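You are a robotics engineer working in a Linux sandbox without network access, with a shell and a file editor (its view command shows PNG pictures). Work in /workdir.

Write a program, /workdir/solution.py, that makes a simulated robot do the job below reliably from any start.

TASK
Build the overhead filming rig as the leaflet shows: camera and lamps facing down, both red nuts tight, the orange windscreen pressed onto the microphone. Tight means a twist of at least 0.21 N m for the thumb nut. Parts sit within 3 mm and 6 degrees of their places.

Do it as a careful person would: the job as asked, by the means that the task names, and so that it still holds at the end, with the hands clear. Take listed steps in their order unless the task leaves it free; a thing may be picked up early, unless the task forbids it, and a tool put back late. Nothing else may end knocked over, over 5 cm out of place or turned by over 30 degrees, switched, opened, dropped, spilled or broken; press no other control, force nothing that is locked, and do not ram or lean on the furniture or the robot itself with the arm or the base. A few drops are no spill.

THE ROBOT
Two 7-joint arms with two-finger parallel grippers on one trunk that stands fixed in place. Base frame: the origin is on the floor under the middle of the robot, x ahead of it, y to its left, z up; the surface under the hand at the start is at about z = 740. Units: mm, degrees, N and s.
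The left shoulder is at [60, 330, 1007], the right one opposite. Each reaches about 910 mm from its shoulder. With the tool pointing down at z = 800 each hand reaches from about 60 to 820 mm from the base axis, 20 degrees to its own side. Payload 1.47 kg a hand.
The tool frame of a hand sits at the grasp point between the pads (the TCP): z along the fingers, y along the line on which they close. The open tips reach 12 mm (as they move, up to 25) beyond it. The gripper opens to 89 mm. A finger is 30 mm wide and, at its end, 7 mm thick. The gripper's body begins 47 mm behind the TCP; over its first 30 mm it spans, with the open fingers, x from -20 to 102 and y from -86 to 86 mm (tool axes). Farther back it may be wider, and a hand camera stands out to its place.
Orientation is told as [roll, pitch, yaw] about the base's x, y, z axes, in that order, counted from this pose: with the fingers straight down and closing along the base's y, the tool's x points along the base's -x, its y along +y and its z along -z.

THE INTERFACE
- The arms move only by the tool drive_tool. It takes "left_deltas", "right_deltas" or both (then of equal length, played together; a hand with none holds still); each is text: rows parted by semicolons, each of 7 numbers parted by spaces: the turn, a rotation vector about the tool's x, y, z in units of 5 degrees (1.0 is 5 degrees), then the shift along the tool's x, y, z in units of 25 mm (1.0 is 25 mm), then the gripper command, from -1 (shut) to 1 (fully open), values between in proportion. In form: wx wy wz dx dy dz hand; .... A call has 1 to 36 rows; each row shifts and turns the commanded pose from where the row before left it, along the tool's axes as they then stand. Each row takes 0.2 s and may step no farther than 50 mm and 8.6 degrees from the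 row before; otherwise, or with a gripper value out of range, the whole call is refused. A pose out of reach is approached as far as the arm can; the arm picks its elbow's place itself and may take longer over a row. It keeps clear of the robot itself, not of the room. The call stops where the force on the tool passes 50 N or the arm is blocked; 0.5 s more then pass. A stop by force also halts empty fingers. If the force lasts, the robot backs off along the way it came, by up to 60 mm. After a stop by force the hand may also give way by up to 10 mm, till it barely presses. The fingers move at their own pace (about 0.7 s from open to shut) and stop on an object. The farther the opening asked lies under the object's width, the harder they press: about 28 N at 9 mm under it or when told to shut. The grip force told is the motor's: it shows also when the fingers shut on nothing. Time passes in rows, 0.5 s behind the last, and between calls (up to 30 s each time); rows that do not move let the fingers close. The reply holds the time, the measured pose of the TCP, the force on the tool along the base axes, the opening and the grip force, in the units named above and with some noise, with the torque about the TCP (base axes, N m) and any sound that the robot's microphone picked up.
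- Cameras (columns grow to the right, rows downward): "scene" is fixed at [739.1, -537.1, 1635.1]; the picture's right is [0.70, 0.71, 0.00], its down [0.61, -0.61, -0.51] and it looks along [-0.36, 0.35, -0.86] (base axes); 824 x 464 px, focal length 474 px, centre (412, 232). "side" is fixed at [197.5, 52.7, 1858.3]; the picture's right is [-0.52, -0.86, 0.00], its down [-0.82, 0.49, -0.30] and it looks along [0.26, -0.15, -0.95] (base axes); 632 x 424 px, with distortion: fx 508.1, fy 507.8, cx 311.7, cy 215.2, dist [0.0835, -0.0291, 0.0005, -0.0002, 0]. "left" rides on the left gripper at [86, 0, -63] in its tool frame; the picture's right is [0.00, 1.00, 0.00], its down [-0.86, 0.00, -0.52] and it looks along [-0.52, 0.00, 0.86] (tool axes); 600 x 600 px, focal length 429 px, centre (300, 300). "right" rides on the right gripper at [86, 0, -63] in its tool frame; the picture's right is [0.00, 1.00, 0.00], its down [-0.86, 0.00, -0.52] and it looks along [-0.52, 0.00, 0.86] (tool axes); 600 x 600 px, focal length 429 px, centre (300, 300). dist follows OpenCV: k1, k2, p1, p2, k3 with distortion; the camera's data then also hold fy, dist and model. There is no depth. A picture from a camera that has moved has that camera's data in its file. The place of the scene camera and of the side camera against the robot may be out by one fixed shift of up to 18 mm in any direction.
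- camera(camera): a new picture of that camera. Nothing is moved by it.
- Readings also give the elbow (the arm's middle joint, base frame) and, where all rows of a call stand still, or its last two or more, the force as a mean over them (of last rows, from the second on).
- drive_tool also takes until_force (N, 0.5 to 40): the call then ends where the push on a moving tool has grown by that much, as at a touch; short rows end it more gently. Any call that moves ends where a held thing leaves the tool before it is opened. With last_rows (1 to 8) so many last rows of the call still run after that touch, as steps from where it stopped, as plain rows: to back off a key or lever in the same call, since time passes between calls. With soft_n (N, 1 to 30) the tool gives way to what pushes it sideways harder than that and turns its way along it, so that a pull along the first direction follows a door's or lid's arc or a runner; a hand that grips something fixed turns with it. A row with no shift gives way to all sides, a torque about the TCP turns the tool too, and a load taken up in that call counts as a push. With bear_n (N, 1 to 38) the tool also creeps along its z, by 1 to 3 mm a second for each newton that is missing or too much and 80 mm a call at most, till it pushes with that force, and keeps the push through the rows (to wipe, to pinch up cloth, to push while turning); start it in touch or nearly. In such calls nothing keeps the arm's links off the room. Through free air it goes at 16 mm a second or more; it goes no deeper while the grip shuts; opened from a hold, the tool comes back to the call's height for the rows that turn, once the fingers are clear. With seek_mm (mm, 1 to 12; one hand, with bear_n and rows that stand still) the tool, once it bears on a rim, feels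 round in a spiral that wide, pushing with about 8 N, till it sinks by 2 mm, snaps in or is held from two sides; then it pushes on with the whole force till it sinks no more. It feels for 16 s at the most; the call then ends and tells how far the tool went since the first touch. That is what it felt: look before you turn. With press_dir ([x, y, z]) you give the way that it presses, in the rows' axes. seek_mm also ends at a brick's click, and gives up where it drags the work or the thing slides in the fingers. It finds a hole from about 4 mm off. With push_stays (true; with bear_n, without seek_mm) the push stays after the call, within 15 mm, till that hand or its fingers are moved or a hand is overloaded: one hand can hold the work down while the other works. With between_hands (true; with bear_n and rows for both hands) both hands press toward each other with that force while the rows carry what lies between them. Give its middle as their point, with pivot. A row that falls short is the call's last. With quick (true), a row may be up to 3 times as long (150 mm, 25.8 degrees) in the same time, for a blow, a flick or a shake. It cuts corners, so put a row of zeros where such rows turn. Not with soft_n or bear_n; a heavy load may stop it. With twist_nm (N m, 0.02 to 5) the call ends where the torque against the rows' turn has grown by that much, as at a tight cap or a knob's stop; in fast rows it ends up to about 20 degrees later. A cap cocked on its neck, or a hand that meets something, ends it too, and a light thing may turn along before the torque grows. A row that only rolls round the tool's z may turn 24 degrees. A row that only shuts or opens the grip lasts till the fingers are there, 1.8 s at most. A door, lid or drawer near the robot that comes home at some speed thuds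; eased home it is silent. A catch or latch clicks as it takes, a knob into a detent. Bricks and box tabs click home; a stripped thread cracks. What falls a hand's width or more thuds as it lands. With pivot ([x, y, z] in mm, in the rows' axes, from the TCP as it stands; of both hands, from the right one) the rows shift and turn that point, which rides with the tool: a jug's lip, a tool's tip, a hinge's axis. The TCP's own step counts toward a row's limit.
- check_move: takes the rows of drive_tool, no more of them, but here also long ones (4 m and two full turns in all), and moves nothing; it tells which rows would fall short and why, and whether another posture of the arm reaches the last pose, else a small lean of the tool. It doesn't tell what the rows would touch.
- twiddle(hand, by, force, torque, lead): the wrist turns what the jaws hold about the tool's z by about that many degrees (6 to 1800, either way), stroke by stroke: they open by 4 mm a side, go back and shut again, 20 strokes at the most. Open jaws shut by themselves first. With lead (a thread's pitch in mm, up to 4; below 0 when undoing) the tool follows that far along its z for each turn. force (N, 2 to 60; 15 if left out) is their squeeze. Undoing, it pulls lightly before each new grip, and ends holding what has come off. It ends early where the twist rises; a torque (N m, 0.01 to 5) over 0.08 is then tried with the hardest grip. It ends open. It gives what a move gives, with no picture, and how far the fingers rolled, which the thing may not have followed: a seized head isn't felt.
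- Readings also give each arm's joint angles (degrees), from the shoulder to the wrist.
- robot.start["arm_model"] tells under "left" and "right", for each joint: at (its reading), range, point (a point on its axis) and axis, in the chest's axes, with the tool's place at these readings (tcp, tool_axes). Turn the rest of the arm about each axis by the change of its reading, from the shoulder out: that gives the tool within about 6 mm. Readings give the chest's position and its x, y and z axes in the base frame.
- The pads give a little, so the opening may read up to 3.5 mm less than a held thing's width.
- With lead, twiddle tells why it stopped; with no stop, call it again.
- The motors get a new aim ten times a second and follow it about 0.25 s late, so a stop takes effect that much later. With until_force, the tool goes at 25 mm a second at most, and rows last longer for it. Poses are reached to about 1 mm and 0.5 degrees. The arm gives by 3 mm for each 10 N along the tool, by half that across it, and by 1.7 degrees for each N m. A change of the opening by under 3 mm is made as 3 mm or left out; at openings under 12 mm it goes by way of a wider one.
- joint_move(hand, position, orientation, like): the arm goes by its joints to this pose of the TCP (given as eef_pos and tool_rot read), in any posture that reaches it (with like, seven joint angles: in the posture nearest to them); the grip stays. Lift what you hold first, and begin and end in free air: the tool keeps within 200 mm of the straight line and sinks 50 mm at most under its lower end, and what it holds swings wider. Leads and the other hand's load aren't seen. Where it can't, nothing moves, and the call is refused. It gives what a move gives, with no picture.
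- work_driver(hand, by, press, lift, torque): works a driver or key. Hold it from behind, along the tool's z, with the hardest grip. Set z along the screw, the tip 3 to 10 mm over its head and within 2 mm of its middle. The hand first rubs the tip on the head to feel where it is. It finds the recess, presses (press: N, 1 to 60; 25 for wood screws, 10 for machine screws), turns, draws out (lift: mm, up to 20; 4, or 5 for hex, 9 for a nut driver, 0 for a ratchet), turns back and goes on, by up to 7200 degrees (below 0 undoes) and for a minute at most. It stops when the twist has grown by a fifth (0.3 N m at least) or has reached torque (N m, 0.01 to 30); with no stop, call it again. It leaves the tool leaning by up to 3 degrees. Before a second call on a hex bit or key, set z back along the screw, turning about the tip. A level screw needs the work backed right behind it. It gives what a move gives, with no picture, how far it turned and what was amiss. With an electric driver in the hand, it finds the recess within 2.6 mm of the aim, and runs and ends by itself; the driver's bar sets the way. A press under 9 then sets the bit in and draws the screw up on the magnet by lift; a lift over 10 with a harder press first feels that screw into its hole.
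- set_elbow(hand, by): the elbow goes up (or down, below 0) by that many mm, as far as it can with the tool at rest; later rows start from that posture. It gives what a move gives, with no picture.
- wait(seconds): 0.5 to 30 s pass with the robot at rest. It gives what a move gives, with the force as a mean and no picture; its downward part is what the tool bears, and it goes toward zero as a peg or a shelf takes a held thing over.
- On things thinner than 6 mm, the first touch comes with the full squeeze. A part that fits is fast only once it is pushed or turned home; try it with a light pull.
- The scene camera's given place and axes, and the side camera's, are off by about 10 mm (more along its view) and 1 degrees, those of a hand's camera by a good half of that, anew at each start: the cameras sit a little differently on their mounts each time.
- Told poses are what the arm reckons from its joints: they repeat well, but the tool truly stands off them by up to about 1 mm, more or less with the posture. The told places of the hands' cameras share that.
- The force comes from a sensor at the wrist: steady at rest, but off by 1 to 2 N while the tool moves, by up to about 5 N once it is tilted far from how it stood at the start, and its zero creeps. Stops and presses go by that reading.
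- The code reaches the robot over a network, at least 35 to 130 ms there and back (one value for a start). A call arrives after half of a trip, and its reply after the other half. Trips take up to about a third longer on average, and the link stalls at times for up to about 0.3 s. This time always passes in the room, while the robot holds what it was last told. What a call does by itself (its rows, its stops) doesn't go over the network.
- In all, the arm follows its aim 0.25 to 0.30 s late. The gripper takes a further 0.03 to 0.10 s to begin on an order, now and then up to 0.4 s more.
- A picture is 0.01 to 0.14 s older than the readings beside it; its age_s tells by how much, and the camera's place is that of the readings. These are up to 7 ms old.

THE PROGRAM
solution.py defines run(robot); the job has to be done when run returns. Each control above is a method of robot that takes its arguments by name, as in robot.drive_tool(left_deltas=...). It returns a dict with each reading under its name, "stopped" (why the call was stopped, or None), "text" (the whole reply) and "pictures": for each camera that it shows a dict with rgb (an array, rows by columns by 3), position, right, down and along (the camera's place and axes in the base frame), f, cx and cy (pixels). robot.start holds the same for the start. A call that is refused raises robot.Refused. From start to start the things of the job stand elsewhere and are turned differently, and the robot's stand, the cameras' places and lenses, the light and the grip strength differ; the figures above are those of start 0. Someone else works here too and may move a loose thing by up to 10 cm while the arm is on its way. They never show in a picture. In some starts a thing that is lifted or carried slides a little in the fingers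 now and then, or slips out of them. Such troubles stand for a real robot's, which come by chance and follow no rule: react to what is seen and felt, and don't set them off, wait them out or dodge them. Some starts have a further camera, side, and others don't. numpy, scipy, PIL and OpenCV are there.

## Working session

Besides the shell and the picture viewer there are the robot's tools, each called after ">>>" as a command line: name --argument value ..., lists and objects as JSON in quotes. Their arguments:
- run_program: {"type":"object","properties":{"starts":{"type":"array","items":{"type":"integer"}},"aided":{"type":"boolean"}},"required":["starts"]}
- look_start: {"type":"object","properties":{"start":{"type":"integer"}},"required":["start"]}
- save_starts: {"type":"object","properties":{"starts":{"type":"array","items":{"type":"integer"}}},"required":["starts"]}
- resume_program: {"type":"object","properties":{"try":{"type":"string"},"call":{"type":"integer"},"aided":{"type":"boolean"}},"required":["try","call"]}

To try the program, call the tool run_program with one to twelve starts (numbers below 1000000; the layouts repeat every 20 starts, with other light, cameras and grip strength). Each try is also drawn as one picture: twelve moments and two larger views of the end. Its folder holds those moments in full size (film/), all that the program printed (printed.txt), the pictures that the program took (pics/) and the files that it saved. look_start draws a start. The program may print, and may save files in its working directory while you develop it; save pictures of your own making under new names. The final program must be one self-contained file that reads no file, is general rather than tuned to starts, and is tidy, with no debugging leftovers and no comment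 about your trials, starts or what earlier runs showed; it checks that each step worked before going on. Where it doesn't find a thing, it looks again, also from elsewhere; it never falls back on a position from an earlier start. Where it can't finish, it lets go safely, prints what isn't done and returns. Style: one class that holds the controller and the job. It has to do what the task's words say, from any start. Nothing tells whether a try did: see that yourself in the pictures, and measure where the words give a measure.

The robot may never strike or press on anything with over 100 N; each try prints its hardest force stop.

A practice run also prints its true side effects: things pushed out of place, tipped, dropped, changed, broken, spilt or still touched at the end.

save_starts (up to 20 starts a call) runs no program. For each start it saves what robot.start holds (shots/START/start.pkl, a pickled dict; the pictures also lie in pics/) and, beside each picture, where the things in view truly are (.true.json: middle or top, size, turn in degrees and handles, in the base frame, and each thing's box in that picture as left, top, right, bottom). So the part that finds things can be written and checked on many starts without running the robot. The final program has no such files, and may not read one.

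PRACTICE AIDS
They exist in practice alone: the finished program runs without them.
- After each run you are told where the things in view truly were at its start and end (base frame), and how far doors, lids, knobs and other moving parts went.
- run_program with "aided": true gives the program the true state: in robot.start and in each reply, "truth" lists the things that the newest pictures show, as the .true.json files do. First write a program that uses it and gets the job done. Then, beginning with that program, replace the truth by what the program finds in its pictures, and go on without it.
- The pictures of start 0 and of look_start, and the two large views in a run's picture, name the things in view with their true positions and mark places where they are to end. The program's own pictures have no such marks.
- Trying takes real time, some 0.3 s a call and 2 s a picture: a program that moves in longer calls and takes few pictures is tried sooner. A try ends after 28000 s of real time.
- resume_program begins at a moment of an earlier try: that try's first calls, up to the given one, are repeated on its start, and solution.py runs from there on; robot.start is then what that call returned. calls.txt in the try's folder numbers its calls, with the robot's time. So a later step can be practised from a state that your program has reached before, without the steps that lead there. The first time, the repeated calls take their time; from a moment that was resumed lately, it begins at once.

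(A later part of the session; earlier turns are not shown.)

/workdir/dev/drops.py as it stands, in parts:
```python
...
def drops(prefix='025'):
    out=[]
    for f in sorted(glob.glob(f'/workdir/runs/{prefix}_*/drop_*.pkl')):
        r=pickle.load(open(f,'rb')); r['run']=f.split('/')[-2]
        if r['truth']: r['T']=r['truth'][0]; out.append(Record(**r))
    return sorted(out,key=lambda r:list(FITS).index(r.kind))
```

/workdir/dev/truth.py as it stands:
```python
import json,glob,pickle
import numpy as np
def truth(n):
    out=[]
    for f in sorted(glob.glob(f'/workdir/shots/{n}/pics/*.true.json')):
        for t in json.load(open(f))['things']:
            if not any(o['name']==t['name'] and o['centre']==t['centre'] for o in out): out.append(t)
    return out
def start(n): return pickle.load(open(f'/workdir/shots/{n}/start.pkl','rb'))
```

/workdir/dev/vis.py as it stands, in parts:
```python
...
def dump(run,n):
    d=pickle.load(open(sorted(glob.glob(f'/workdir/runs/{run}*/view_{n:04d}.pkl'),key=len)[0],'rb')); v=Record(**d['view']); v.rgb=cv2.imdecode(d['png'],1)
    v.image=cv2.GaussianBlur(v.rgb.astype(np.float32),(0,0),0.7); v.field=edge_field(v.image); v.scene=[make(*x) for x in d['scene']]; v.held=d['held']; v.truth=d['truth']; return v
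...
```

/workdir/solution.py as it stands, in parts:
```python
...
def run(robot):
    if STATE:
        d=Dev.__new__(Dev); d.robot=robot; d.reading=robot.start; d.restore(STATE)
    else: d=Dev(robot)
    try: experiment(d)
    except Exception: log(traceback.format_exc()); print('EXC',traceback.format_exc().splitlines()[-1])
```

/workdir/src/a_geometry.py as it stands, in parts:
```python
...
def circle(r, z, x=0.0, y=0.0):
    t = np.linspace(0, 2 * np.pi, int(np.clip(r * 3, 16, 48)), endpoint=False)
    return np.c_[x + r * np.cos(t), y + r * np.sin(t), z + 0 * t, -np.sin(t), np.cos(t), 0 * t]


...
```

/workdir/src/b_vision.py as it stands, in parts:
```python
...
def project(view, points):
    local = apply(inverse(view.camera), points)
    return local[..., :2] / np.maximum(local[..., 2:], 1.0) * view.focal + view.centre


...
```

```bash
cd /workdir && sed -n 518,620p src/c_job.py; cat dev/wrap.py; cat dev/mk.py; cat dev/e1.py dev/e4.py
```

```text
    def height_in_seat(self, part, seat):
        """Looks how far a released part stands above its seat; None if it isn't there."""
        view, others = self.look(), self.others(part)
        home = seat_pose(seat)
        home = home @ spin(heading(inverse(home) @ part.pose) - wrap(heading(inverse(home) @ part.pose), part.shape.period or 1))
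        trials = [make(part.kind, shifted(home, height * UP)) for height in (0, 2, 5, 9)]
        spread = np.array([0.6, 0.6, 2, 0.5, 0.5, 1 if part.shape.period else 0])
        for trial in trials:
            settle(trial, [view], others, spread, home)
            refine(trial, [view], others, spread, home)
        scores = [support(trial, [view], others) - 0.02 * rank for rank, trial in enumerate(trials)]
        if max(scores) < 0.7 * part.shape.proof:
            return None
        part.pose = trials[np.argmax(scores)].pose
        return part.pose[2, 3] - home[2, 3]

    def press_home(self, part, grasp):
        self.grip(part, grasp)
        self.move(shifted(self.arm.aim, -15 * UP), 3.0, until_force=FITS[part.kind][1] + 8, soft_n=3)
        self.release()

    def search(self, kind):
        """Looks for a part, first round where it was last seen, then all over the table."""
        places = [np.array([x, y, TABLE]) for x in (380, 620) for y in (-400, -135, 135, 400)]
        places.sort(key=lambda place: np.linalg.norm((place - self.last_seen)[:2]))
        for place in [np.r_[self.last_seen[:2], TABLE]] + places[:1]:
            if self.arm.side * place[1] < -60:
                self.use(HANDS[self.arm.side > 0])
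            count = len(self.scene)
            self.spot(kind, 1, self.look_around(place), place)
            if len(self.scene) > count:
                return
        raise Setback(f"a {kind} is not to be found")

    def fit_once(self, kind, seat):
        for lost in self.missing({**STOCK["left"], **STOCK["right"]}):
            self.search(lost)
        part = self.held or next(thing for thing in self.scene if thing.kind == kind and thing.base is None)
        hand, grasp = self.plan(part, seat)
        self.use(hand)
        self.pick(part, grasp)
        self.insert(seat)
        if kind == "nut":
            self.tighten(seat)
        self.release()
        for attempt in range(3):
            height = self.height_in_seat(part, seat)
            if height is None:
                self.lose(part)
                raise Setback(f"the {kind} did not stay in its seat")
            if height < (3.0 if attempt or kind == "nut" else 2.0):
                part.base = seat.bases[0]
                return part
            self.press_home(part, grasp)
        raise Setback(f"the {kind} does not go all the way into its seat")

    def recover(self):
        """After a setback: notes a lost part and frees the fingers."""
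        if self.held:
            part, self.held = self.held, None
            part.pose = self.tool() @ part.in_hand
            self.lose(part)
            self.set_fingers(part.grasp.width + 12)
            self.rise(45, until_force=15)

    def fit(self, kind, bases, offset):
        for _ in range(3):
            try:
                return self.fit_once(kind, Record(bases=bases, offset=offset))
            except Setback as setback:
                print(f"Trying again, as {setback}.")
                self.recover()
        raise Setback(f"the {kind} could not be fitted")

    def far_first(self, base, offsets):
        return sorted(offsets, key=lambda offset: -apply(base.pose, offset)[0])

    def build(self):
        plate = self.plate
        microphone = self.fit("microphone", [plate], (100, -70, 0))
        self.fit("recorder", [plate], (-95, -70, 0))
        self.fit("windscreen", [microphone], (0, 0, 63))
        posts = [self.fit("post", [plate], at) for at in self.far_first(plate, [(125, 25, 0), (-125, 25, 0)])]
        bridge = self.fit("bridge", posts, (0, 0, 160))
        for at in self.far_first(bridge, [(125, 0, 8), (-125, 0, 8)]):
            self.fit("nut", [bridge], at)
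        diffusers = [self.fit("diffuser", [bridge], at) for at in self.far_first(bridge, [(70, 0, -8), (-70, 0, -8)])]
        for diffuser in diffusers:
            self.fit("lamp", [diffuser], (0, 0, 9))
        camera = self.fit("camera", [bridge], (0, 0, -4))
        self.fit("battery", [camera], (0, 0, 30))


# ================================================================ development wrapper
import pickle, time, base64, zlib, traceback
np.set_printoptions(precision=1, suppress=True, linewidth=200)
def log(*a):
    with open('log.txt', 'a') as f: print(*a, file=f)
def brief(P): return f"{P[:3,3]} {Rotation.from_matrix(P[:3,:3]).as_euler('xyz',degrees=True)}"
def delta(A,B):
    D=inverse(A)@B; return f"d{D[:3,3]} r{Rotation.from_matrix(D[:3,:3]).as_rotvec(degrees=True)}"
_support = support
SCORES=[]
def support(thing, views, scene):
    s=_support(thing, views, scene); SCORES.append(round(float(s),2)); return s
def slim(things): return [(t.kind,t.pose.copy()) for t in things if t.kind in SHAPES]
class Dev(RigBuilder):
    n=0; pics=0; t_pick=0; last_short=None
    def call(self, control, **a):
        try: r=super().call(control, **a)
        except self.robot.Refused as e: log('REFUSED',control,e); raise
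        except Setback as e: self.n+=1; self.note(control,a); log('DROP',e,'held for',round(self.reading['time']-self.t_pick,1),'s'); raise
        self.n+=1
        if not(control=='camera' or a=={'seconds':.5}): self.note(control,a)
        return r
    def pick(self,part,grasp):
        self.t_pick=self.reading['time']; return super().pick(part,grasp)
    def set_fingers(self,w):
        super().set_fingers(w)
        if w==0: self.t_pick=self.reading['time']
    def release(self,*a):
        log('held',round(self.reading['time']-self.t_pick,1),'s'); return super().release(*a)
    def note(self,control,a):
        l=self.reading; h=self.arm.hand
        o={k:v for k,v in a.items() if not k.endswith('deltas') and k not in('hand','like','position','orientation')}
        rows=sum(v.count(';')+1 for k,v in a.items() if k.endswith('deltas'))
        extra=''
        known=('left_','right_','chest','time:','left joints allow','right joints allow'); text=[t for t in l['text'].split('\n') if t and not t.startswith(known)]
        log(f"  #{self.n} t{l['time']} {h[0]} {control[:5]}{rows or ''} {o or ''} p{l[h+'_eef_pos']} {l[h+'_tool_rot']} e{self.tool()[:3,3]-(a.get('position') or self.arm.aim[:3,3])} F{l[h+'_contact_force']} T{l[h+'_ft_torque']} w{l[h+'_gripper_width']} J{[int(j) for j in l[h+'_joint angles']]}", *text)
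    def look(self):
        v=super().look(); v.n=self.n
        ok,jpg=cv2.imencode('.png',self.reading['pictures'][self.arm.hand]['rgb'])
        pickle.dump(dict(png=jpg,view={k:x for k,x in vars(v).items() if k not in('image','field')},scene=slim(self.scene),held=self.held and (self.held.kind,self.held.in_hand),truth=self.reading.get('truth')),open(f'view_{self.n:04d}.pkl','wb'))
        log(f'  #{self.n} picture'); return v
    def track(self, thing, views, *a, **k):
        b=thing.pose; SCORES.clear(); r=super().track(thing, views, *a, **k); log('track',thing.kind,r,SCORES,brief(thing.pose),'moved',thing.pose[:3,3]-b[:3,3],delta(b,thing.pose).split(' r')[1],self.err(thing)); return r
    def err(self,thing):
        T=[t for t in self.reading.get('truth') or [] if thing.kind.split()[-1] in t['name'].split()[-1]]
        if not T: return ''
        c=apply(thing.pose,thing.shape.middle); t=min(T,key=lambda t:np.linalg.norm(c-t['centre'])); return f"vs truth {c-t['centre']} tilt {t['tilt']}"
    def check_hold(self, view):
        b=self.held.in_hand; SCORES.clear(); r=super().check_hold(view); log('hold',self.held.kind,SCORES[0],round(r,2),delta(b,self.held.in_hand),self.err(self.held)); return r
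    def spot(self,kind,count,views,centre,*a):
        n=len(self.scene); SCORES.clear(); t=time.process_time(); r=super().spot(kind,count,views,centre,*a); log('spot',kind,SCORES,[brief(t.pose) for t in self.scene[n:]],f'{time.process_time()-t:.1f}s'); return r
    def calibrate(self):
        b=self.arm.mount; super().calibrate(); log('mount',delta(b,self.arm.mount),'plate',brief(self.plate.pose))
    def plan(self,part,seat):
        t=time.process_time(); r=super().plan(part,seat); log('PLAN',part.kind,r[0],'w',r[1].width,'tilt',r[1].tilt,f'{time.process_time()-t:.1f}s'); return r
    def route(self,goal):
        t=time.process_time(); r=super().route(goal); t=time.process_time()-t
        if t>1.5: log(f'route {len(r)} rows {t:.1f}s')
        return r
    def shortfall(self,*a):
        r=super().shortfall(*a)
        if r!=self.last_short: log('SHORT',self.held.kind,round(r,1))
        self.last_short=r; return r
    def height_in_seat(self,part,seat):
        SCORES.clear(); r=super().height_in_seat(part,seat); log('SEAT',part.kind,r and round(r,1),SCORES,self.err(part)); return r
    def search(self,kind):
        self.call('camera',camera='scene'); log('LIES',[(t['centre'],t['tilt']) for t in self.reading.get('truth') or [] if t['name'].endswith(kind)])
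        return super().search(kind)
    def fit_once(self,*a):
        try: return super().fit_once(*a)
        except Setback as e: log('SETBACK',e); raise
    def fit(self,kind,*a):
        r=super().fit(kind,*a); self.save(kind); return r
    def save(self,name=None):
        state={k:v for k,v in vars(self).items() if k not in('robot','reading')}
        state['reading']={k:v for k,v in self.reading.items() if k not in('pictures','arm_model')}
        pickle.dump(state,open(f'state_{self.n:04d}.pkl','wb')); log('== checkpoint',self.n,name or '')
    def restore(self,blob):
        vars(self).update(pickle.loads(zlib.decompress(base64.b64decode(blob))))
        for t in self.scene:
            if t.kind in SHAPES: t.shape=SHAPES[t.kind]
        if 'left_eef_pos' not in self.reading: self.call('wait',seconds=0.5)
    def all(self,kind): return [t for t in self.scene if t.kind==kind]
#!/usr/bin/env python3
"""mk.py EXPERIMENT [run call] -> solution.py ;  mk.py final"""
import sys,glob,pickle,zlib,base64
src='\n\n'.join(open(f).read() for f in sorted(glob.glob('/workdir/src/*.py')))
if sys.argv[1]!='final':
    blob=None
    if len(sys.argv)>2:
        st=pickle.load(open(glob.glob(f'/workdir/runs/{sys.argv[2]}*/state_{int(sys.argv[3]):04d}.pkl')[0],'rb'))
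        for t in st['scene']:
            if t.kind!='leaflet': t.shape=None
        blob=base64.b64encode(zlib.compress(pickle.dumps(st))).decode()
    src+=open('/workdir/dev/wrap.py').read()+f'\nSTATE={blob!r}\n'+open(f'/workdir/dev/{sys.argv[1]}.py').read()
    src+='''
def run(robot):
    if STATE:
        d=Dev.__new__(Dev); d.robot=robot; d.reading=robot.start; d.restore(STATE)
    else: d=Dev(robot)
    try: experiment(d)
    except Exception: log(traceback.format_exc()); print('EXC',traceback.format_exc().splitlines()[-1])
'''
open('/workdir/solution.py','w').write(src); compile(src,'s','exec')
def experiment(d):
    try:
        d.survey(); d.save('survey'); d.build(); d.park(); log('DONE')
    except Setback as e:
        log('GAVE UP',e); d.recover(); d.park()
# data: let go of parts on their way and photograph how they lie
import random
def toss(d,kind,P,rng):
    part=next(t for t in d.scene if t.kind==kind and t.base is None)
    seat=Record(bases=[Record(pose=P)],offset=(0,0,0))
    hand,grasp=d.plan(part,seat); d.use(hand); d.pick(part,grasp)
    lift=FITS[kind][0]+28; turn=d.best_turn(d.arm,part,P,part.grasp,lift)[1]
    way=[d.arm.aim]+d.route(shifted(P@turn@grasp.pose,lift*UP)); path=sweep(d.arm,postures(d.arm,way)[0])
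    dist=np.r_[0,np.cumsum(np.linalg.norm(np.diff(path[:,:3,3],axis=0),axis=1))]
    k=int(np.clip(np.searchsorted(dist,rng.uniform(.15,.97)*dist[-1]),4,len(path)-3))
    d.drive(path[:k-3]); d.held=None; d.scene=d.others(part); rows=[]
    for i,g in enumerate(path[k-3:k+3]):
        st=inverse(d.arm.aim)@g; d.arm.aim=g
        if i==2: d.arm.opening=min(grasp.width+14,89)
        rows.append(" ".join(f"{x:.5f}" for x in (*Rotation.from_matrix(st[:3,:3]).as_rotvec(degrees=True)/5,*st[:3,3]/25,2*d.arm.opening/OPEN-1)))
    d.call('drive_tool',**{f'{hand}_deltas':'; '.join(rows)}); d.arm.aim=d.tool(); d.call('wait',seconds=2)
    at=path[k][:3,3]; known=[t['centre'] for t in d.seen if NAME[kind]==t['name']]
    d.set_fingers(OPEN); V=d.look_around(np.r_[at[:2],TABLE]); d.call('camera',camera='scene')
    T=[t for t in d.reading['truth'] if t['name']==NAME[kind] and all(np.linalg.norm(np.subtract(t['centre'],c))>4 for c in known)]
    rec=dict(kind=kind,at=at,far=[v.n for v in V],near=[],truth=T[:1])
    log('LIES',kind,'from',at,T)
    d.seen=d.reading['truth']
    if T:
        c=np.array(T[0]['centre'])
        for off,turn in (((-30,0,190),0),((40,30,170),40)):
            try: rec['near'].append(d.look_at(c,c+off,turn).n)
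            except Setback as e: log('no near look',e)
    pickle.dump(rec,open(f'drop_{d.n:04d}.pkl','wb'))
NAME={'microphone':'microphone','recorder':'sound recorder','windscreen':'microphone windscreen','post':'square post','bridge':'camera bridge','nut':'thumb nut','diffuser':'lamp diffuser','lamp':'puck lamp','camera':'video camera','battery':'camera battery'}
def experiment(d):
    rng=random.Random(int(d.reading['left_eef_pos'][0]*10))
    d.survey(); plate=d.plate; P=lambda *o: plate.pose@pose(o)
    d.call('camera',camera='scene'); d.seen=d.reading['truth']
    todo=[('microphone',P(100,-70,0)),('recorder',P(-95,-70,0)),('windscreen',P(100,-70,63))]
    if rng.random()<.5:
        posts=[d.fit("post",[plate],at) for at in d.far_first(plate,[(125,25,0),(-125,25,0)])]; d.fit("bridge",posts,(0,0,160))
        d.park(); d.call('camera',camera='scene'); d.seen=d.reading['truth']
    else: todo+=[('post',P(125,25,0)),('post',P(-125,25,0)),('bridge',P(0,25,160))]
    todo+=[('nut',P(125,25,168)),('nut',P(-125,25,168)),('diffuser',P(70,25,152)),('diffuser',P(-70,25,152)),('lamp',P(70,25,161)),('lamp',P(-70,25,161)),('camera',P(0,25,156)),('battery',P(0,25,186))]
    for kind,Q in todo:
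        try: toss(d,kind,Q,rng)
        except (Setback,StopIteration) as e: log('SETBACK',e); d.recover()
    d.park()
```

```bash
cd /workdir && cat src/b_vision.py; cat dev/t6.py dev/drops.py dev/vis.py dev/off.py
```

```text
# ---------------------------------------------------------------- vision

def project(view, points):
    local = apply(inverse(view.camera), points)
    return local[..., :2] / np.maximum(local[..., 2:], 1.0) * view.focal + view.centre


def lookup(image, pixels):
    rows = pixels.reshape(-1, pixels.shape[-2], 2).astype(np.float32)
    return cv2.remap(image, rows, None, cv2.INTER_LINEAR).reshape(*pixels.shape[:-1], -1)


def normals(view, points, tangents):
    """The pixels of edge points, and the directions across the edge there."""
    pixels = project(view, points)
    return pixels, unit(project(view, points + tangents) - pixels)[..., ::-1] * [-1, 1]


def doubled(directions):
    x, y = directions[..., 0], directions[..., 1]
    return np.stack([x * x - y * y, 2 * x * y], -1)


def edge_field(image):
    """Per pixel, a vector of length 0 to 1 at twice the angle of the colour gradient."""
    slopes = np.stack([cv2.Sobel(image, cv2.CV_32F, *order, scale=0.125) for order in ((1, 0), (0, 1))], -1)
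    field = doubled(slopes).mean(2)
    energy = np.linalg.norm(field, axis=2, keepdims=True)
    return field / (energy + 6 + 6 * np.median(energy[energy > 0]))


def in_sight(view, points, scene):
    """Which points the view shows, with the scene's things and the fingers in the way."""
    clear = (np.abs(project(view, points) - view.centre) < view.centre - 5).all(1)
    blockers = [(thing.shape.solids, thing.pose, -0.3) for thing in scene]
    for solids, place, swell in blockers + [(finger_solids(view.width), view.tool, 1.2)]:
        local = inverse(place)
        clear[clear] = ~hidden(solids, apply(local, view.camera[:3, 3]), apply(local, points[clear]), swell)
    return clear


def seen_edges(view, thing, scene):
    """The thing's visible edges in its own frame; a last column marks printed stripes."""
    edges = outline(thing.shape, apply(inverse(thing.pose), view.camera[:3, 3]))
    edges = np.c_[np.vstack([edges, thing.shape.stripes]), np.repeat([0, 1], [len(edges), len(thing.shape.stripes)])]
    return edges[in_sight(view, apply(thing.pose, edges[:, :3]), scene + [thing])]


def edge_offsets(view, pixels, across, stripe, reach):
    """How far across each pixel the nearest edge lies, and how strong it is."""
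    ticks = np.arange(-np.ceil(reach) - 3.5, np.ceil(reach) + 3.6, 0.5)
    samples = pixels[:, None] + ticks[:, None] * across[:, None]
    along = across[:, None, ::-1] * [1, -1]
    profile = np.mean([lookup(view.image, samples + k * along) for k in (-1.5, 0, 1.5)], 0)
    step = np.linalg.norm(profile[:, 7:-5] - profile[:, 5:-7], axis=2) / np.sqrt(3)
    ridge = (profile[:, 6:-6] - (profile[:, :-12] + profile[:, 12:]) / 2).mean(2)
    response, ticks = np.maximum(np.where(stripe[:, None], ridge, step), 0), ticks[7:-7]
    before, here, after = response[:, :-2], response[:, 1:-1], response[:, 2:]
    merit = ((here >= before) & (here > after)) * np.sqrt(here) * np.exp(-(ticks / reach) ** 2)
    best = np.arange(len(pixels)), merit.argmax(1)
    bend = np.minimum(before[best] - 2 * here[best] + after[best], -1e-6)
    return ticks[best[1]] + 0.25 * (before[best] - after[best]) / bend, here[best] * (merit.max(1) > 0)


def measure(view, thing, edges, reach):
    points = apply(thing.pose, edges[:, :3])
    pixels, across = normals(view, points, edges[:, 3:6] @ thing.pose[:3, :3].T)
    offsets, strength = edge_offsets(view, pixels, across, edges[:, 6] > 0, reach)
    return points, across, np.where(strength > 0, offsets, 0), strength ** 2 / (strength ** 2 + 9.0)


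def refine(thing, views, scene, spread, frame, reaches=(3, 2, 1.5, 1.5)):
    """Fits the thing's pose to the edges; spread is how far it may be off along and about frame's axes."""
    start, total, axes = thing.pose, np.zeros(6), frame[:3, :3]
    stiffness = np.diag(1 / np.maximum(spread, 1e-3) ** 2)
    visible = [(view, seen_edges(view, thing, scene)) for view in views]
    for reach in reaches:
        matrix, vector = stiffness.copy(), -stiffness @ total
        for view, edges in visible:
            if len(edges):
                points, across, offsets, weight = measure(view, thing, edges, reach)
                pixels = project(view, points)
                slope = np.stack([((project(view, points + a) - pixels) * across).sum(1) for a in axes.T], 1)
                rows = np.c_[slope, np.radians(np.cross(apply(inverse(frame), points), slope))]
                weight = weight * (1 + 8 * edges[:, 6]) / (1 + (3 * offsets / reach) ** 2) / 4
                matrix += rows.T @ (rows * weight[:, None])
                vector += rows.T @ (offsets * weight)
        total += np.linalg.solve(matrix, vector)
        thing.pose = nudged(start, total, frame)


def settle(thing, views, scene, spread, frame):
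    """Brings a rough pose near enough for refine, by sampling poses on ever sharper edge fields."""
    random = np.random.default_rng(0)
    start, mean, scatter = thing.pose, np.zeros(6), np.diag(np.square(spread))
    for blur in (5, 5, 3, 3, 3, 1.5, 1.5, 1.5):
        steps = random.multivariate_normal(mean, scatter, 240)
        turns = Rotation.from_rotvec(steps[:, 3:], degrees=True).as_matrix().transpose(0, 2, 1)
        merit = -0.002 * ((steps / np.maximum(spread, 1e-3)) ** 2).sum(1)
        local = inverse(frame) @ start
        for view in views:
            edges = seen_edges(view, thing, scene)
            edges = edges[::len(edges) // 150 + 1]
            if len(edges) > 5:
                points = apply(frame, apply(local, edges[:, :3]) @ turns + steps[:, None, :3])
                tangents = edges[:, 3:6] @ local[:3, :3].T @ turns @ frame[:3, :3].T
                pixels, across = normals(view, points, tangents)
                field = cv2.GaussianBlur(view.field, (0, 0), blur)
                merit += (lookup(field, pixels) * doubled(across)).sum(2).mean(1) / len(views)
        elite = steps[np.argsort(-merit)[:24]]
        mean, scatter = elite.mean(0), 0.85 * np.cov(elite.T) + 0.15 * scatter
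        thing.pose = nudged(start, mean, frame)


def evidence(thing, views, scene):
    """How many of the thing's visible edge points the pictures confirm, and of how many."""
    confirmed, count = 0.0, 0
    for view in views:
        edges = seen_edges(view, thing, scene)
        if len(edges):
            points, across, offsets, weight = measure(view, thing, edges, 2.0)
            aligned = (unit(lookup(view.field, project(view, points) + offsets[:, None] * across))
                       * doubled(across)).sum(1) > 0.7
            confirmed += (weight * (np.abs(offsets) < 1.2) * (aligned | (edges[:, 6] > 0))).sum()
            count += len(edges)
    return confirmed, count


def support(thing, views, scene):
    confirmed, count = evidence(thing, views, scene)
    return confirmed / (count + 10)


def candidates(model, views, height, centre, radius, count):
    """Upright poses, the base at height, whose plan outline best matches the pictures."""
    scale = 2.0
    ticks = np.arange(-radius - 200, radius + 200, scale)
    plane = np.stack(np.meshgrid(ticks + centre[0], ticks + centre[1], [height + model.plan[0, 2]]), -1)[:, :, 0]
    field = np.mean([edge_field(lookup(cv2.GaussianBlur(view.image, (0, 0), 1.0), project(view, plane)))
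                     for view in views], 0)
    field = cv2.GaussianBlur(field, (0, 0), 1.0)
    extent = np.hypot(*model.plan[:, :2].T).max()
    size = int(extent / scale) + 2
    turns = np.arange(0, min(model.period, 180) or 1, min(12, 300 / extent))
    scores = []
    for turn in turns:
        spin = pose(rpy=(0, 0, turn))[:2, :2]
        cells = np.round(model.plan[:, :2] @ spin.T / scale).astype(int) + size
        template = np.zeros((2 * size + 1, 2 * size + 1, 2), np.float32)
        template[cells[:, 1], cells[:, 0]] = -doubled(model.plan[:, 3:5] @ spin.T)
        scores.append(cv2.matchTemplate(field, template, cv2.TM_CCORR))
    plane, best, which = plane[size:-size, size:-size], np.max(scores, 0), np.argmax(scores, 0)
    best *= cv2.blur(tinted(views, plane, model).astype(np.float32), (17, 17)) > 0.15
    best[np.abs(plane[..., :2] - centre[:2]).max(2) > radius] = -np.inf
    poses = []
    for _ in range(count):
        peak = np.unravel_index(best.argmax(), best.shape)
        poses.append(pose((*plane[peak][:2], height), (0, 0, turns[which[peak]])))
        best[np.linalg.norm(plane - plane[peak], axis=2) < 12] = -np.inf
    half_turn = pose((*2 * model.plan[:, :2].mean(0), 0), (0, 0, 180))
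    return poses + ([place @ half_turn for place in poses] if model.period == 360 else [])


def attitudes(model):
    """Turns that show a shape from all sides, the more closely spaced the longer it is."""
    rings = 2 * int(np.clip(model.half.max() / 6, 6, 14))
    angles = [(yaw, tilt, turn) for tilt in np.linspace(0, 180, rings + 1)
              for yaw in np.linspace(0, 360, max(round(2 * rings * np.sin(np.radians(tilt))), 1), endpoint=False)
              for turn in np.arange(0, model.period or 1, 15 if model.period > 90 else 30)]
    turns = np.tile(np.eye(4), (len(angles), 1, 1))
    turns[:, :3, :3] = Rotation.from_euler("ZYZ", angles, degrees=True).as_matrix()
    return turns


def rough_attitudes(model, view, spot, count):
    """Unlike poses in which a shape that rests near spot best matches the edges in a picture."""
    extent, eye = np.linalg.norm(model.half), view.camera[:3, 3]
    scale = view.focal / np.linalg.norm(eye - spot - 15 * UP)
    cell = scale * (0.8 + extent / 60)
    size, reach = int(1.4 * extent * scale / cell), int((25 + 0.8 * extent) * scale / cell)
    ticks = np.arange(-size - reach, size + reach + 1) * cell
    middle = project(view, spot + 15 * UP)
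    field = lookup(cv2.GaussianBlur(view.field, (0, 0), 1.2 * cell), middle + np.stack(np.meshgrid(ticks, ticks), -1))
    found = []
    for turn in attitudes(model):
        place = resting(model, turn, spot)
        local_eye = apply(inverse(place), eye)
        edges = outline(model, local_eye)
        edges = edges[~hidden(model.solids, local_eye, edges[:, :3], -0.3)]
        centre = apply(place, model.middle)
        pixels, across = normals(view, apply(place, edges[:, :3]), edges[:, 3:] @ turn[:3, :3].T)
        cells = np.clip(np.round((pixels - project(view, centre)) / cell).astype(int) + size, 0, 2 * size)
        template = np.zeros((2 * size + 1, 2 * size + 1, 2), np.float32)
        template[cells[:, 1], cells[:, 0]] = doubled(across)
        _, score, _, peak = cv2.minMaxLoc(cv2.matchTemplate(field, template, cv2.TM_CCORR))
        ray = view.camera[:3, :3] @ np.r_[(middle + (np.array(peak) - reach) * cell - view.centre) / view.focal, 1]
        found.append((score / np.linalg.norm(template), shifted(place, eye + ray * (centre - eye)[2] / ray[2] - centre)))
    poses = []
    for _, place in sorted(found, key=lambda entry: -entry[0]):
        if len(poses) < count and all(apart(model, place, other) > 25 for other in poses):
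            poses.append(place)
    return poses


def apart(model, first, second):
    """The angle between two attitudes of a shape, leaving out the turns that make no difference."""
    change = inverse(first) @ second
    return max(lean(change), abs(wrap(heading(change), model.period)) if model.period else 0)


def any_pose(kind, views, scene, spot):
    """A part that rests near spot in whatever attitude, fitted to close pictures."""
    model = SHAPES[kind]
    swing = min(7.0, 250 / model.half.max())

    def fitted(place):
        thing, frame = make(kind, place), pose(apply(place, model.middle))
        settle(thing, views, scene, np.array([2, 2, 4, swing, swing, swing]), frame)
        refine(thing, views, scene, [2, 2, 2, 3, 3, 3], frame)
        confirmed, count = evidence(thing, views, scene)
        return confirmed - 0.3 * count, thing

    trials = [fitted(place) for place in rough_attitudes(model, views[0], spot, 10)]
    best = max(trials, key=lambda trial: trial[0])[1].pose
    trials += [fitted(best @ pose(model.middle, flip) @ pose(-model.middle)) for flip in ((0, 0, 0), (180, 0, 0))]
    return max(trials, key=lambda trial: trial[0])[1]


def tints(view, points):
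    """Colours at points: the logs of red and blue over green, and of green over the plate's."""
    colour = np.log((lookup(view.image, project(view, points)) + 1) / view.grey)
    return np.stack([colour[..., 0] - colour[..., 1], colour[..., 2] - colour[..., 1], colour[..., 1]], -1)


def tinted(views, plane, model):
    return np.any([np.linalg.norm(tints(view, plane)[..., :2] - model.tint, axis=2) < 0.3 for view in views], 0)


def has_its_colour(thing, views, scene):
    model, points = thing.shape, apply(thing.pose, thing.shape.tops)
    visible = [(view, points[in_sight(view, points, scene + [thing])]) for view in views]
    seen = [tints(view, spots) for view, spots in visible if len(spots)]
    if not seen:
        return False
    *tint, light = np.median(np.vstack(seen), 0)
    return np.linalg.norm(np.subtract(tint, model.tint)) < 0.3 and model.light[0] < light < model.light[1]


def patches(mask, plane, least):
    """The points of the plane in each connected patch of the mask, largest first."""
    _, labels, stats, _ = cv2.connectedComponentsWithStats(mask.astype(np.uint8))
    areas = stats[1:, cv2.CC_STAT_AREA]
    return [plane[labels == 1 + k] for k in np.argsort(-areas) if areas[k] >= least]


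def table_plane(height):
    return np.stack(np.meshgrid(np.arange(150, 950, 3.0), np.arange(-700, 750, 3.0), [height]), -1)[:, :, 0]


def bridge_poses(views):
    """Rough poses of the bridge, which may lean on a rim, from the blue in the pictures."""
    plane = table_plane(TABLE + 22)
    poses = []
    for patch in patches(tinted(views, plane, SHAPES["bridge"]), plane, 400)[:2]:
        middle, size, turn = cv2.minAreaRect(patch[:, :2].astype(np.float32))
        poses += [pose((*middle, TABLE + 12), (roll, 0, turn + 90 * (size[1] > size[0]))) for roll in (0, -25, 25)]
    return poses


def leaflet(views, scene):
    """The leaflet's leaning face as an obstacle, from where its white foot meets the table."""
    plane = table_plane(TABLE)
    colours = [(tints(view, plane), (np.abs(project(view, plane) - view.centre) < 290).all(2)) for view in views]
    white = [(np.linalg.norm(tint[..., :2], axis=2) < 0.25) & (tint[..., 2] > 0.6) for tint, _ in colours]
    mask = np.any(white, 0) & np.all([w | ~inside for w, (_, inside) in zip(white, colours)], 0)
    mask &= (plane[..., 0] > 560) & (plane[..., 1] < 150)
    mask &= room(plane.reshape(-1, 3), scene).reshape(mask.shape) > 12
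    for patch in patches(mask, plane, 500)[:1]:
        corners = cv2.convexHull(patch[:, :2].astype(np.float32))[:, 0]
        sides = np.roll(corners, -1, 0) - corners
        foot = sides[:, 1].argmin()
        place = pose((*corners[foot], TABLE), (0, 0, np.degrees(np.arctan2(sides[foot, 0], -sides[foot, 1]))))
        local = apply(inverse(place), patch)
        span = local[local[:, 0] < 60, 1]
        face = box(10, np.ptp(span) / 2 + 30, 0, 350, x=10, y=(span.min() + span.max()) / 2)
        return [Record(kind="leaflet", shape=shape([face], 360, 0), pose=place @ pose(rpy=(0, 25, 0)), base=None)]
    return []


def sighting(view, place, edges, reach):
    """Clear edge points of something that stands at place: their model points, pixels and normals."""
    points, across, offsets, weight = measure(view, Record(pose=place), edges, reach)
    pixels = project(view, points) + offsets[:, None] * across
    clear = (weight > 0.8) & (np.abs(pixels - view.centre) < view.centre - 8).all(1)
    return Record(view=view, points=edges[clear, :3], pixels=pixels[clear], across=across[clear])


def mount_by_fingers(views, mount):
    """The shift of the camera on the tool by which the fingers' edges fall on those in the pictures."""
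    edges, ticks = finger_edges(views[0].width), np.arange(-10, 10.1, 0.8)
    shifts = np.stack(np.meshgrid(ticks, ticks, ticks), -1).reshape(-1, 1, 3)
    field = cv2.GaussianBlur(np.mean([view.field for view in views], 0), (0, 0), 2.5)
    lens = Record(camera=mount, focal=views[0].focal, centre=views[0].centre)
    pixels, across = normals(lens, edges[:, :3] - shifts, edges[:, 3:])
    return shifted(mount, shifts[(lookup(field, pixels) * doubled(across)).sum((1, 2)).argmax(), 0])


def hand_eye(stripes, fingers, mount, plate):
    """The camera's pose on the tool and the plate's pose that explain all sightings."""
    def solution(x):
        return mount @ pose(x[:3], x[3:6]), pose(plate[:3, 3] + x[6:9], (0, 0, heading(plate) + x[9]))

    def errors(x):
        camera, place = solution(x)
        misses = [x[:3] / 10, x[3:6], [(place[2, 3] - TABLE - 16) * 0.7]]
        for sight, frame in [(s, place) for s in stripes] + [(s, s.view.tool) for s in fingers]:
            view = Record(camera=sight.view.tool @ camera, focal=sight.view.focal, centre=sight.view.centre)
            misses.append(((project(view, apply(frame, sight.points)) - sight.pixels) * sight.across).sum(1))
        return np.concatenate(misses)

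    fit = least_squares(errors, least_squares(errors, np.zeros(10)).x, loss="soft_l1", f_scale=0.7)
    return (*solution(fit.x), np.median(np.abs(fit.fun)))


def held_pose(kind, expected, view, scene):
    """Where a part sits between the fingers, even after sliding or swinging there, and its support."""
    pads = view.tool @ pose((0, 0, finger_reach(view.width) - 8))
    slides = np.r_[0, np.arange(0, 32, 4)]
    trials = [make(kind, shifted(expected, -slide * UP)) for slide in slides]
    for trial in trials[1:]:
        settle(trial, [view], scene, np.array([2.5, 0.3, 2, 0.3, 5, 0.3]), pads)
    for trial in trials:
        refine(trial, [view], scene, [1, 0.4, 1, 0.4, 1.5, 0.4], pads)
    scores = np.array([support(trial, [view], scene) for trial in trials])
    moved = np.array([np.abs(apply(trial.pose - expected, trial.shape.surface)).max() for trial in trials])
    best = (scores - 0.06 * np.minimum(moved / 4, 1)).argmax()
    return trials[best].pose, scores[best]
exec(open('/workdir/dev/drops.py').read())
from multiprocessing import Pool
cv2.setNumThreads(1)
D=drops()
def one(i):
    r=D[i]
    if len(r.near)<2 or r.kind=='bridge': return None
    V=[dump(r.run,n) for n in r.near]
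    if r.kind=='post': V=[dump(r.run,n) for n in r.far]; V.sort(key=lambda v:np.linalg.norm(project(v,np.array(r.T['centre']))-300))
    scene=V[0].scene; c=np.array(r.T['centre']); rng=np.random.default_rng(i)
    spot=np.r_[c[:2]+rng.uniform(-15,15,2),0]; spot[2]=ground(spot[None],scene)[0] if c[2]<900 else 924
    t=time.time(); th=any_pose(r.kind,V,scene,spot); t=time.time()-t
    s=support(th,V,scene); e=apply(th.pose,th.shape.middle)-c; dl=lean(th.pose)-r.T['tilt']
    im=overlay(V[0],[th],scene,r=0,s=160); cv2.putText(im,f"{i} {s:.2f} {dl:.0f}",(2,12),0,.45,(255,255,0),1)
    return f"{i}:{r.kind[:4]} s{s:.2f} e{np.linalg.norm(e):.0f} dt{dl:.0f} {t:.0f}s"+(' BAD' if np.linalg.norm(e)>3 or abs(dl)>6 else ''),im,th.pose
idx=[int(a) for a in sys.argv[1:]] or range(len(D))
with Pool(2) as p: R=p.map(one,idx,1)
pickle.dump({i:x[2] for i,x in zip(idx,R) if x},open('/workdir/v/poses.pkl' if not sys.argv[1:] else '/tmp/p.pkl','wb'))
R=[x for x in R if x]; print(' | '.join(x[0] for x in R)); ims=[x[1] for x in R]
while len(ims)%9: ims.append(ims[0]*0)
cv2.imwrite('/workdir/v/out.png',np.vstack([np.hstack(ims[i:i+9]) for i in range(0,len(ims),9)])[...,::-1])
exec(open('/workdir/dev/off.py').read())
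def drops(prefix='025'):
    out=[]
    for f in sorted(glob.glob(f'/workdir/runs/{prefix}_*/drop_*.pkl')):
        r=pickle.load(open(f,'rb')); r['run']=f.split('/')[-2]
        if r['truth']: r['T']=r['truth'][0]; out.append(Record(**r))
    return sorted(out,key=lambda r:list(FITS).index(r.kind))
import sys,pickle,glob,time
sys.path.insert(0,'/workdir/dev')
from view import crop,gam,grid
from truth import truth
for _f in ('a_geometry','b_vision'): exec(open(f'/workdir/src/{_f}.py').read())
np.set_printoptions(precision=2,suppress=True,linewidth=170)
NAMES={'plate':'filming plate','frame tray':'frame tray','camera tray':'camera tray','microphone':'microphone','recorder':'sound recorder','windscreen':'microphone windscreen','post':'square post','bridge':'camera bridge','nut':'thumb nut','diffuser':'lamp diffuser','lamp':'puck lamp','camera':'video camera','battery':'camera battery'}
NOM=pose((86,0,-63),(-31.13,0,90))
def mkview(p,l,hand,mount=np.eye(4)):
    told=np.eye(4); told[:3,:3]=Rotation.from_matrix(np.array([p['right'],p['down'],p['along']]).T).as_matrix(); told[:3,3]=p['position']
    tool=told@inverse(NOM); tool[:3,3]=l[hand+'_eef_pos']; raw=told; told=tool@NOM
    img=cv2.GaussianBlur(p['rgb'].astype(np.float32),(0,0),0.7)
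    return Record(rgb=p['rgb'],image=img,field=edge_field(img),told=told,camera=told@mount,focal=p['f'],centre=np.array([p['cx'],p['cy']])-.5,tool=tool,raw=raw,width=l[hand+'_gripper_width'],hand=hand)
def ld(s,n,mount=np.eye(4)):
    p,l,t=pickle.load(open(f'/workdir/runs/010_start{s}/pic_{n}.pkl','rb')); return mkview(p,l,'left' if n[0]=='l' else 'right',mount)
def mkthing(kind,P): return Record(kind=kind,shape=SHAPES[kind],pose=P)
def overlay(v,things,scene=None,c=None,r=300,s=600):
    pts=np.vstack([project(v,apply(t.pose,seen_edges(v,t,scene or [])[:,:3])) for t in things])
    if c is None: c=np.round((pts.min(0)+pts.max(0))/2) if not r else (300,300)
    c=np.array(c); r=r or int(min(300,max(25,(pts.max(0)-pts.min(0)).max()*.65)))
    im=crop(gam(v.rgb),c,r,s).copy()
    for u in (pts-c+r+.5)*s/(2*r)-.5: cv2.circle(im,(int(u[0]*16),int(u[1]*16)),12,(255,0,255),-1,cv2.LINE_AA,4)
    return im
import functools
@functools.lru_cache(None)
def truth(s):
    out=[]
    for f in glob.glob(f'/workdir/runs/010_start{s}/pic_*.pkl'):
        for t in pickle.load(open(f,'rb'))[2]:
            if not any(o['name']==t['name'] and np.linalg.norm(np.subtract(o['centre'],t['centre']))<5 for o in out): out.append(t)
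    return out
def dump(run,n):
    d=pickle.load(open(sorted(glob.glob(f'/workdir/runs/{run}*/view_{n:04d}.pkl'),key=len)[0],'rb')); v=Record(**d['view']); v.rgb=cv2.imdecode(d['png'],1)
    v.image=cv2.GaussianBlur(v.rgb.astype(np.float32),(0,0),0.7); v.field=edge_field(v.image); v.scene=[make(*x) for x in d['scene']]; v.held=d['held']; v.truth=d['truth']; return v
def views(run): return sorted(int(f[-8:-4]) for f in glob.glob(f'/workdir/runs/{run}*/view_*.pkl'))
# offline harness: loads all of src and gives a builder without a robot
import sys,pickle,glob,time,json
sys.path.insert(0,'/workdir/dev')
exec(open('/workdir/dev/vis.py').read()); exec(open('/workdir/src/c_job.py').read())
from truth import truth as shot_truth
def builder(s=0):
    return RigBuilder(Record(start=pickle.load(open(f'/workdir/shots/{s}/start.pkl','rb')),Refused=RuntimeError))
```

View /workdir/v/out.png

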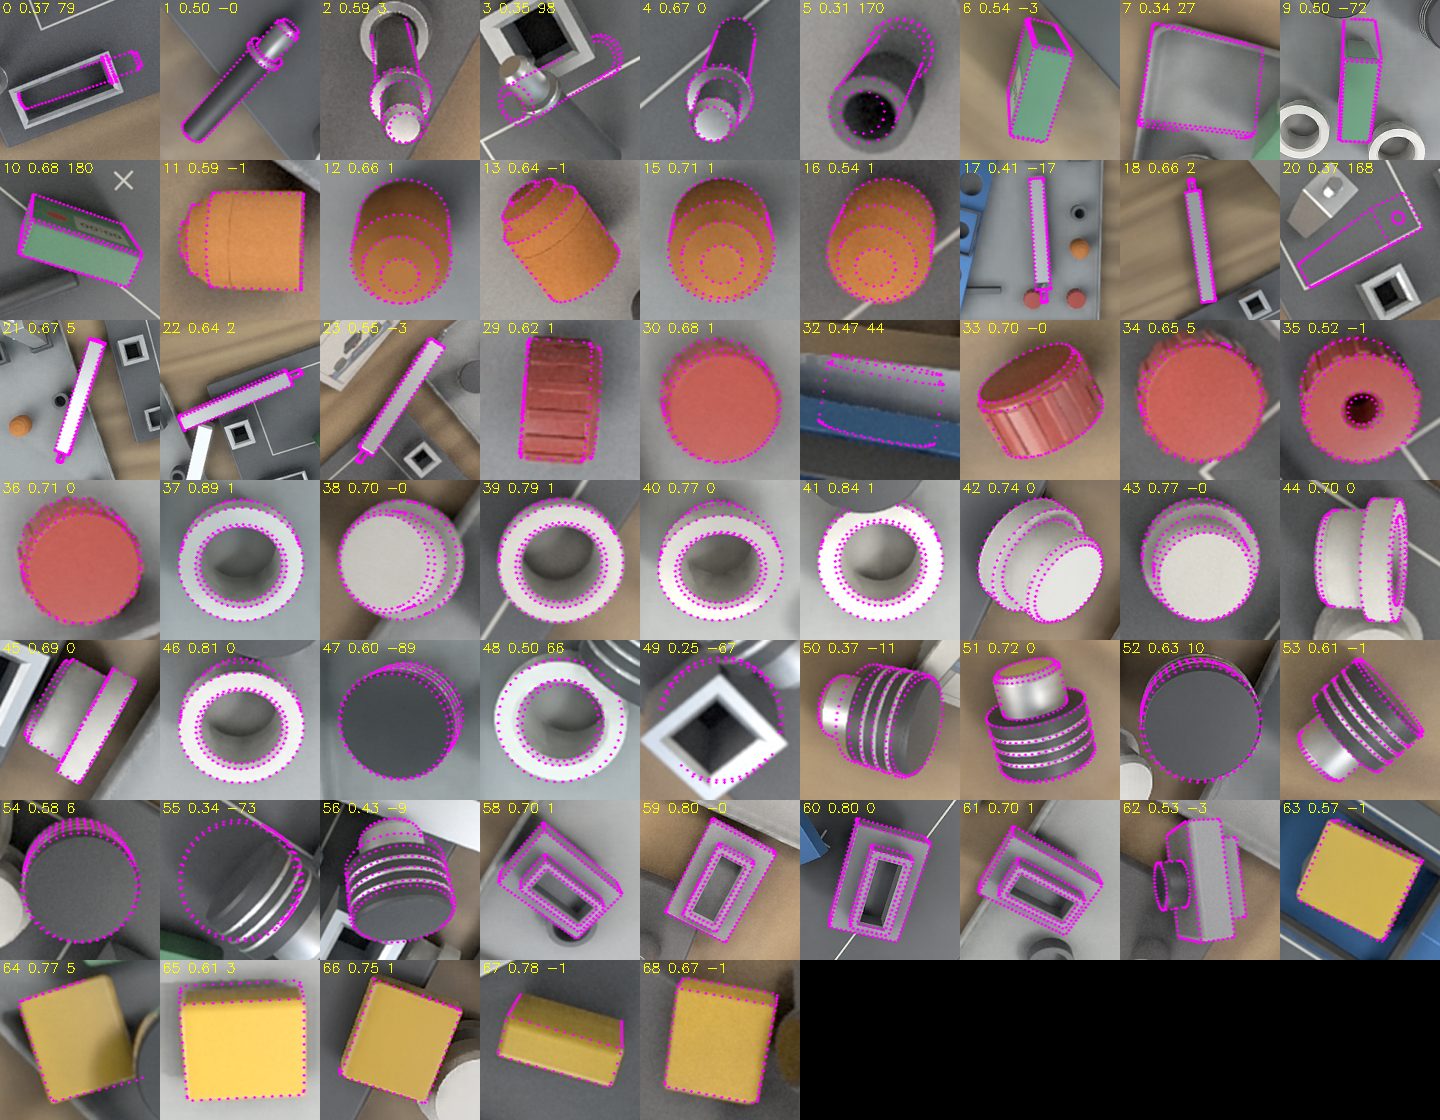

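```bash
cd /workdir && cat > dev/t7.py <<'EOF'
exec(open('/workdir/dev/drops.py').read())
D=drops()
for i,r in enumerate(D):
    c=np.array(r.T['centre']); print(i,r.kind[:4],r.run[-3:],'d%.0f'%np.linalg.norm((c-r.at)[:2]),'h%.0f'%(r.at[2]-c[2]),'t',r.T['tilt'],c,end=' | ' if i%2==0 else '\n')
ims=[]
for i in (1,3,9,17,21,32,47,49):
    r=D[i]; V=[dump(r.run,n) for n in r.far]; c=np.array(r.T['centre'])
    v=V[1]; im=gam(v.rgb).copy(); u=project(v,c); cv2.circle(im,(int(u[0]),int(u[1])),40,(255,0,255),1); cv2.putText(im,str(i),(5,20),0,.7,(255,255,0),2); ims.append(cv2.resize(im,(450,450),interpolation=cv2.INTER_AREA))
cv2.imwrite('v/out.png',np.vstack([np.hstack(ims[:4]),np.hstack(ims[4:])])[...,::-1])
EOF
OMP_NUM_THREADS=1 python3 dev/t7.py
```

```text
0 micr t12 d36 h201 t 0 [558.  96. 796.] | 1 micr t13 d20 h127 t 86 [412. 135. 764.]
2 micr t14 d5 h197 t 13 [377. -76. 811.] | 3 micr t15 d28 h130 t 54 [637. 113. 784.]
4 micr t16 d42 h107 t 0 [483.  44. 796.] | 5 micr rt9 d38 h142 t 0 [443. 182. 780.]
6 reco t12 d55 h267 t 90 [457.  -7. 770.] | 7 reco t13 d70 h155 t 90 [ 592. -198.  774.]
8 reco t14 d391 h1016 t 90 [ 388. -343.   10.] | 9 reco t15 d43 h89 t 90 [ 589. -151.  774.]
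10 reco t16 d53 h72 t 0 [496.  70. 782.] | 11 wind t12 d103 h248 t 90 [ 439. -201.  754.]
12 wind t13 d27 h83 t 0 [420. 262. 761.] | 13 wind t14 d39 h179 t 90 [503. 299. 758.]
14 wind t15 d299 h208 t 90 [942. 114. 754.] | 15 wind t16 d5 h186 t 0 [457. 362. 761.]
16 wind rt9 d34 h141 t 0 [430.  64. 773.] | 17 post t13 d68 h413 t 90 [440. 322. 754.]
18 post t13 d112 h210 t 90 [696.  64. 750.] | 19 post t15 d67 h334 t 83 [597. 247. 764.]
20 post t15 d40 h123 t 0 [497. 119. 845.] | 21 post t16 d83 h390 t 96 [473. 276. 763.]
22 post t16 d57 h192 t 90 [572. 181. 766.] | 23 post rt9 d93 h233 t 91 [ 548. -142.  766.]
24 brid t13 d40 h130 t 3 [519. 282. 771.] | 25 brid t15 d31 h160 t 34 [574. 237. 776.]
26 brid t16 d66 h171 t 13 [615. 248. 768.] | 27 brid rt9 d34 h94 t 5 [498. 383. 763.]
28 nut t12 d257 h262 t 88 [ 772. -124.  754.] | 29 nut t12 d195 h314 t 90 [442. 283. 758.]
30 nut t13 d175 h114 t 0 [317. 343. 752.] | 31 nut t14 d12 h174 t 88 [430. 248. 758.]
32 nut t15 d67 h188 t 68 [638. 246. 766.] | 33 nut t15 d63 h160 t 90 [412. 219. 754.]
34 nut t16 d39 h153 t 0 [490. 176. 764.] | 35 nut rt9 d57 h171 t 180 [413. 134. 764.]
36 nut rt9 d32 h139 t 0 [357. 233. 752.] | 37 diff t12 d2 h208 t 0 [ 569. -272.  756.]
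38 diff t13 d56 h184 t 152 [441. -96. 761.] | 39 diff t13 d11 h177 t 0 [526. -30. 768.]
40 diff t14 d9 h161 t 0 [ 471. -217.  756.] | 41 diff t14 d21 h241 t 0 [ 510. -301.  756.]
42 diff t15 d17 h113 t 140 [593. -35. 763.] | 43 diff t16 d36 h208 t 180 [552.  18. 768.]
44 diff t16 d70 h205 t 73 [580.  45. 775.] | 45 diff rt9 d29 h164 t 73 [ 464. -145.  759.]
46 diff rt9 d28 h118 t 0 [ 458. -226.  756.] | 47 lamp t12 d58 h165 t 90 [ 646. -331.  764.]
48 lamp t12 d94 h270 t 90 [ 602. -303.  764.] | 49 lamp t13 d158 h278 t 90 [372.  32. 776.]
50 lamp t14 d218 h234 t 64 [739. -81. 760.] | 51 lamp t14 d116 h252 t 90 [611.  67. 760.]
52 lamp t15 d37 h191 t 0 [634. -55. 760.] | 53 lamp t16 d152 h224 t 90 [ 688. -166.  760.]
54 lamp t16 d21 h155 t 0 [583.  -5. 776.] | 55 lamp rt9 d26 h216 t 90 [501. -54. 776.]
56 lamp rt9 d44 h126 t 43 [ 512. -103.  789.] | 57 came t12 d159 h236 t 76 [ 655. -211.  771.]
58 came t13 d15 h111 t 1 [ 379. -147.  765.] | 59 came t14 d32 h278 t 8 [ 362. -151.  762.]
60 came t15 d12 h215 t 0 [554.  60. 777.] | 61 came t16 d14 h124 t 0 [ 409. -142.  765.]
62 came rt9 d95 h187 t 119 [ 377. -149.  772.] | 63 batt t12 d15 h118 t 78 [614. -46. 932.]
64 batt t13 d112 h223 t 75 [ 562. -127.  756.] | 65 batt t14 d206 h311 t 90 [ 432. -290.  750.]
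66 batt t15 d24 h211 t 90 [588. -22. 762.] | 67 batt t16 d110 h228 t 180 [524. 113. 771.]
68 batt rt9 d69 h230 t 90 [ 410. -124.  762.] | 
```

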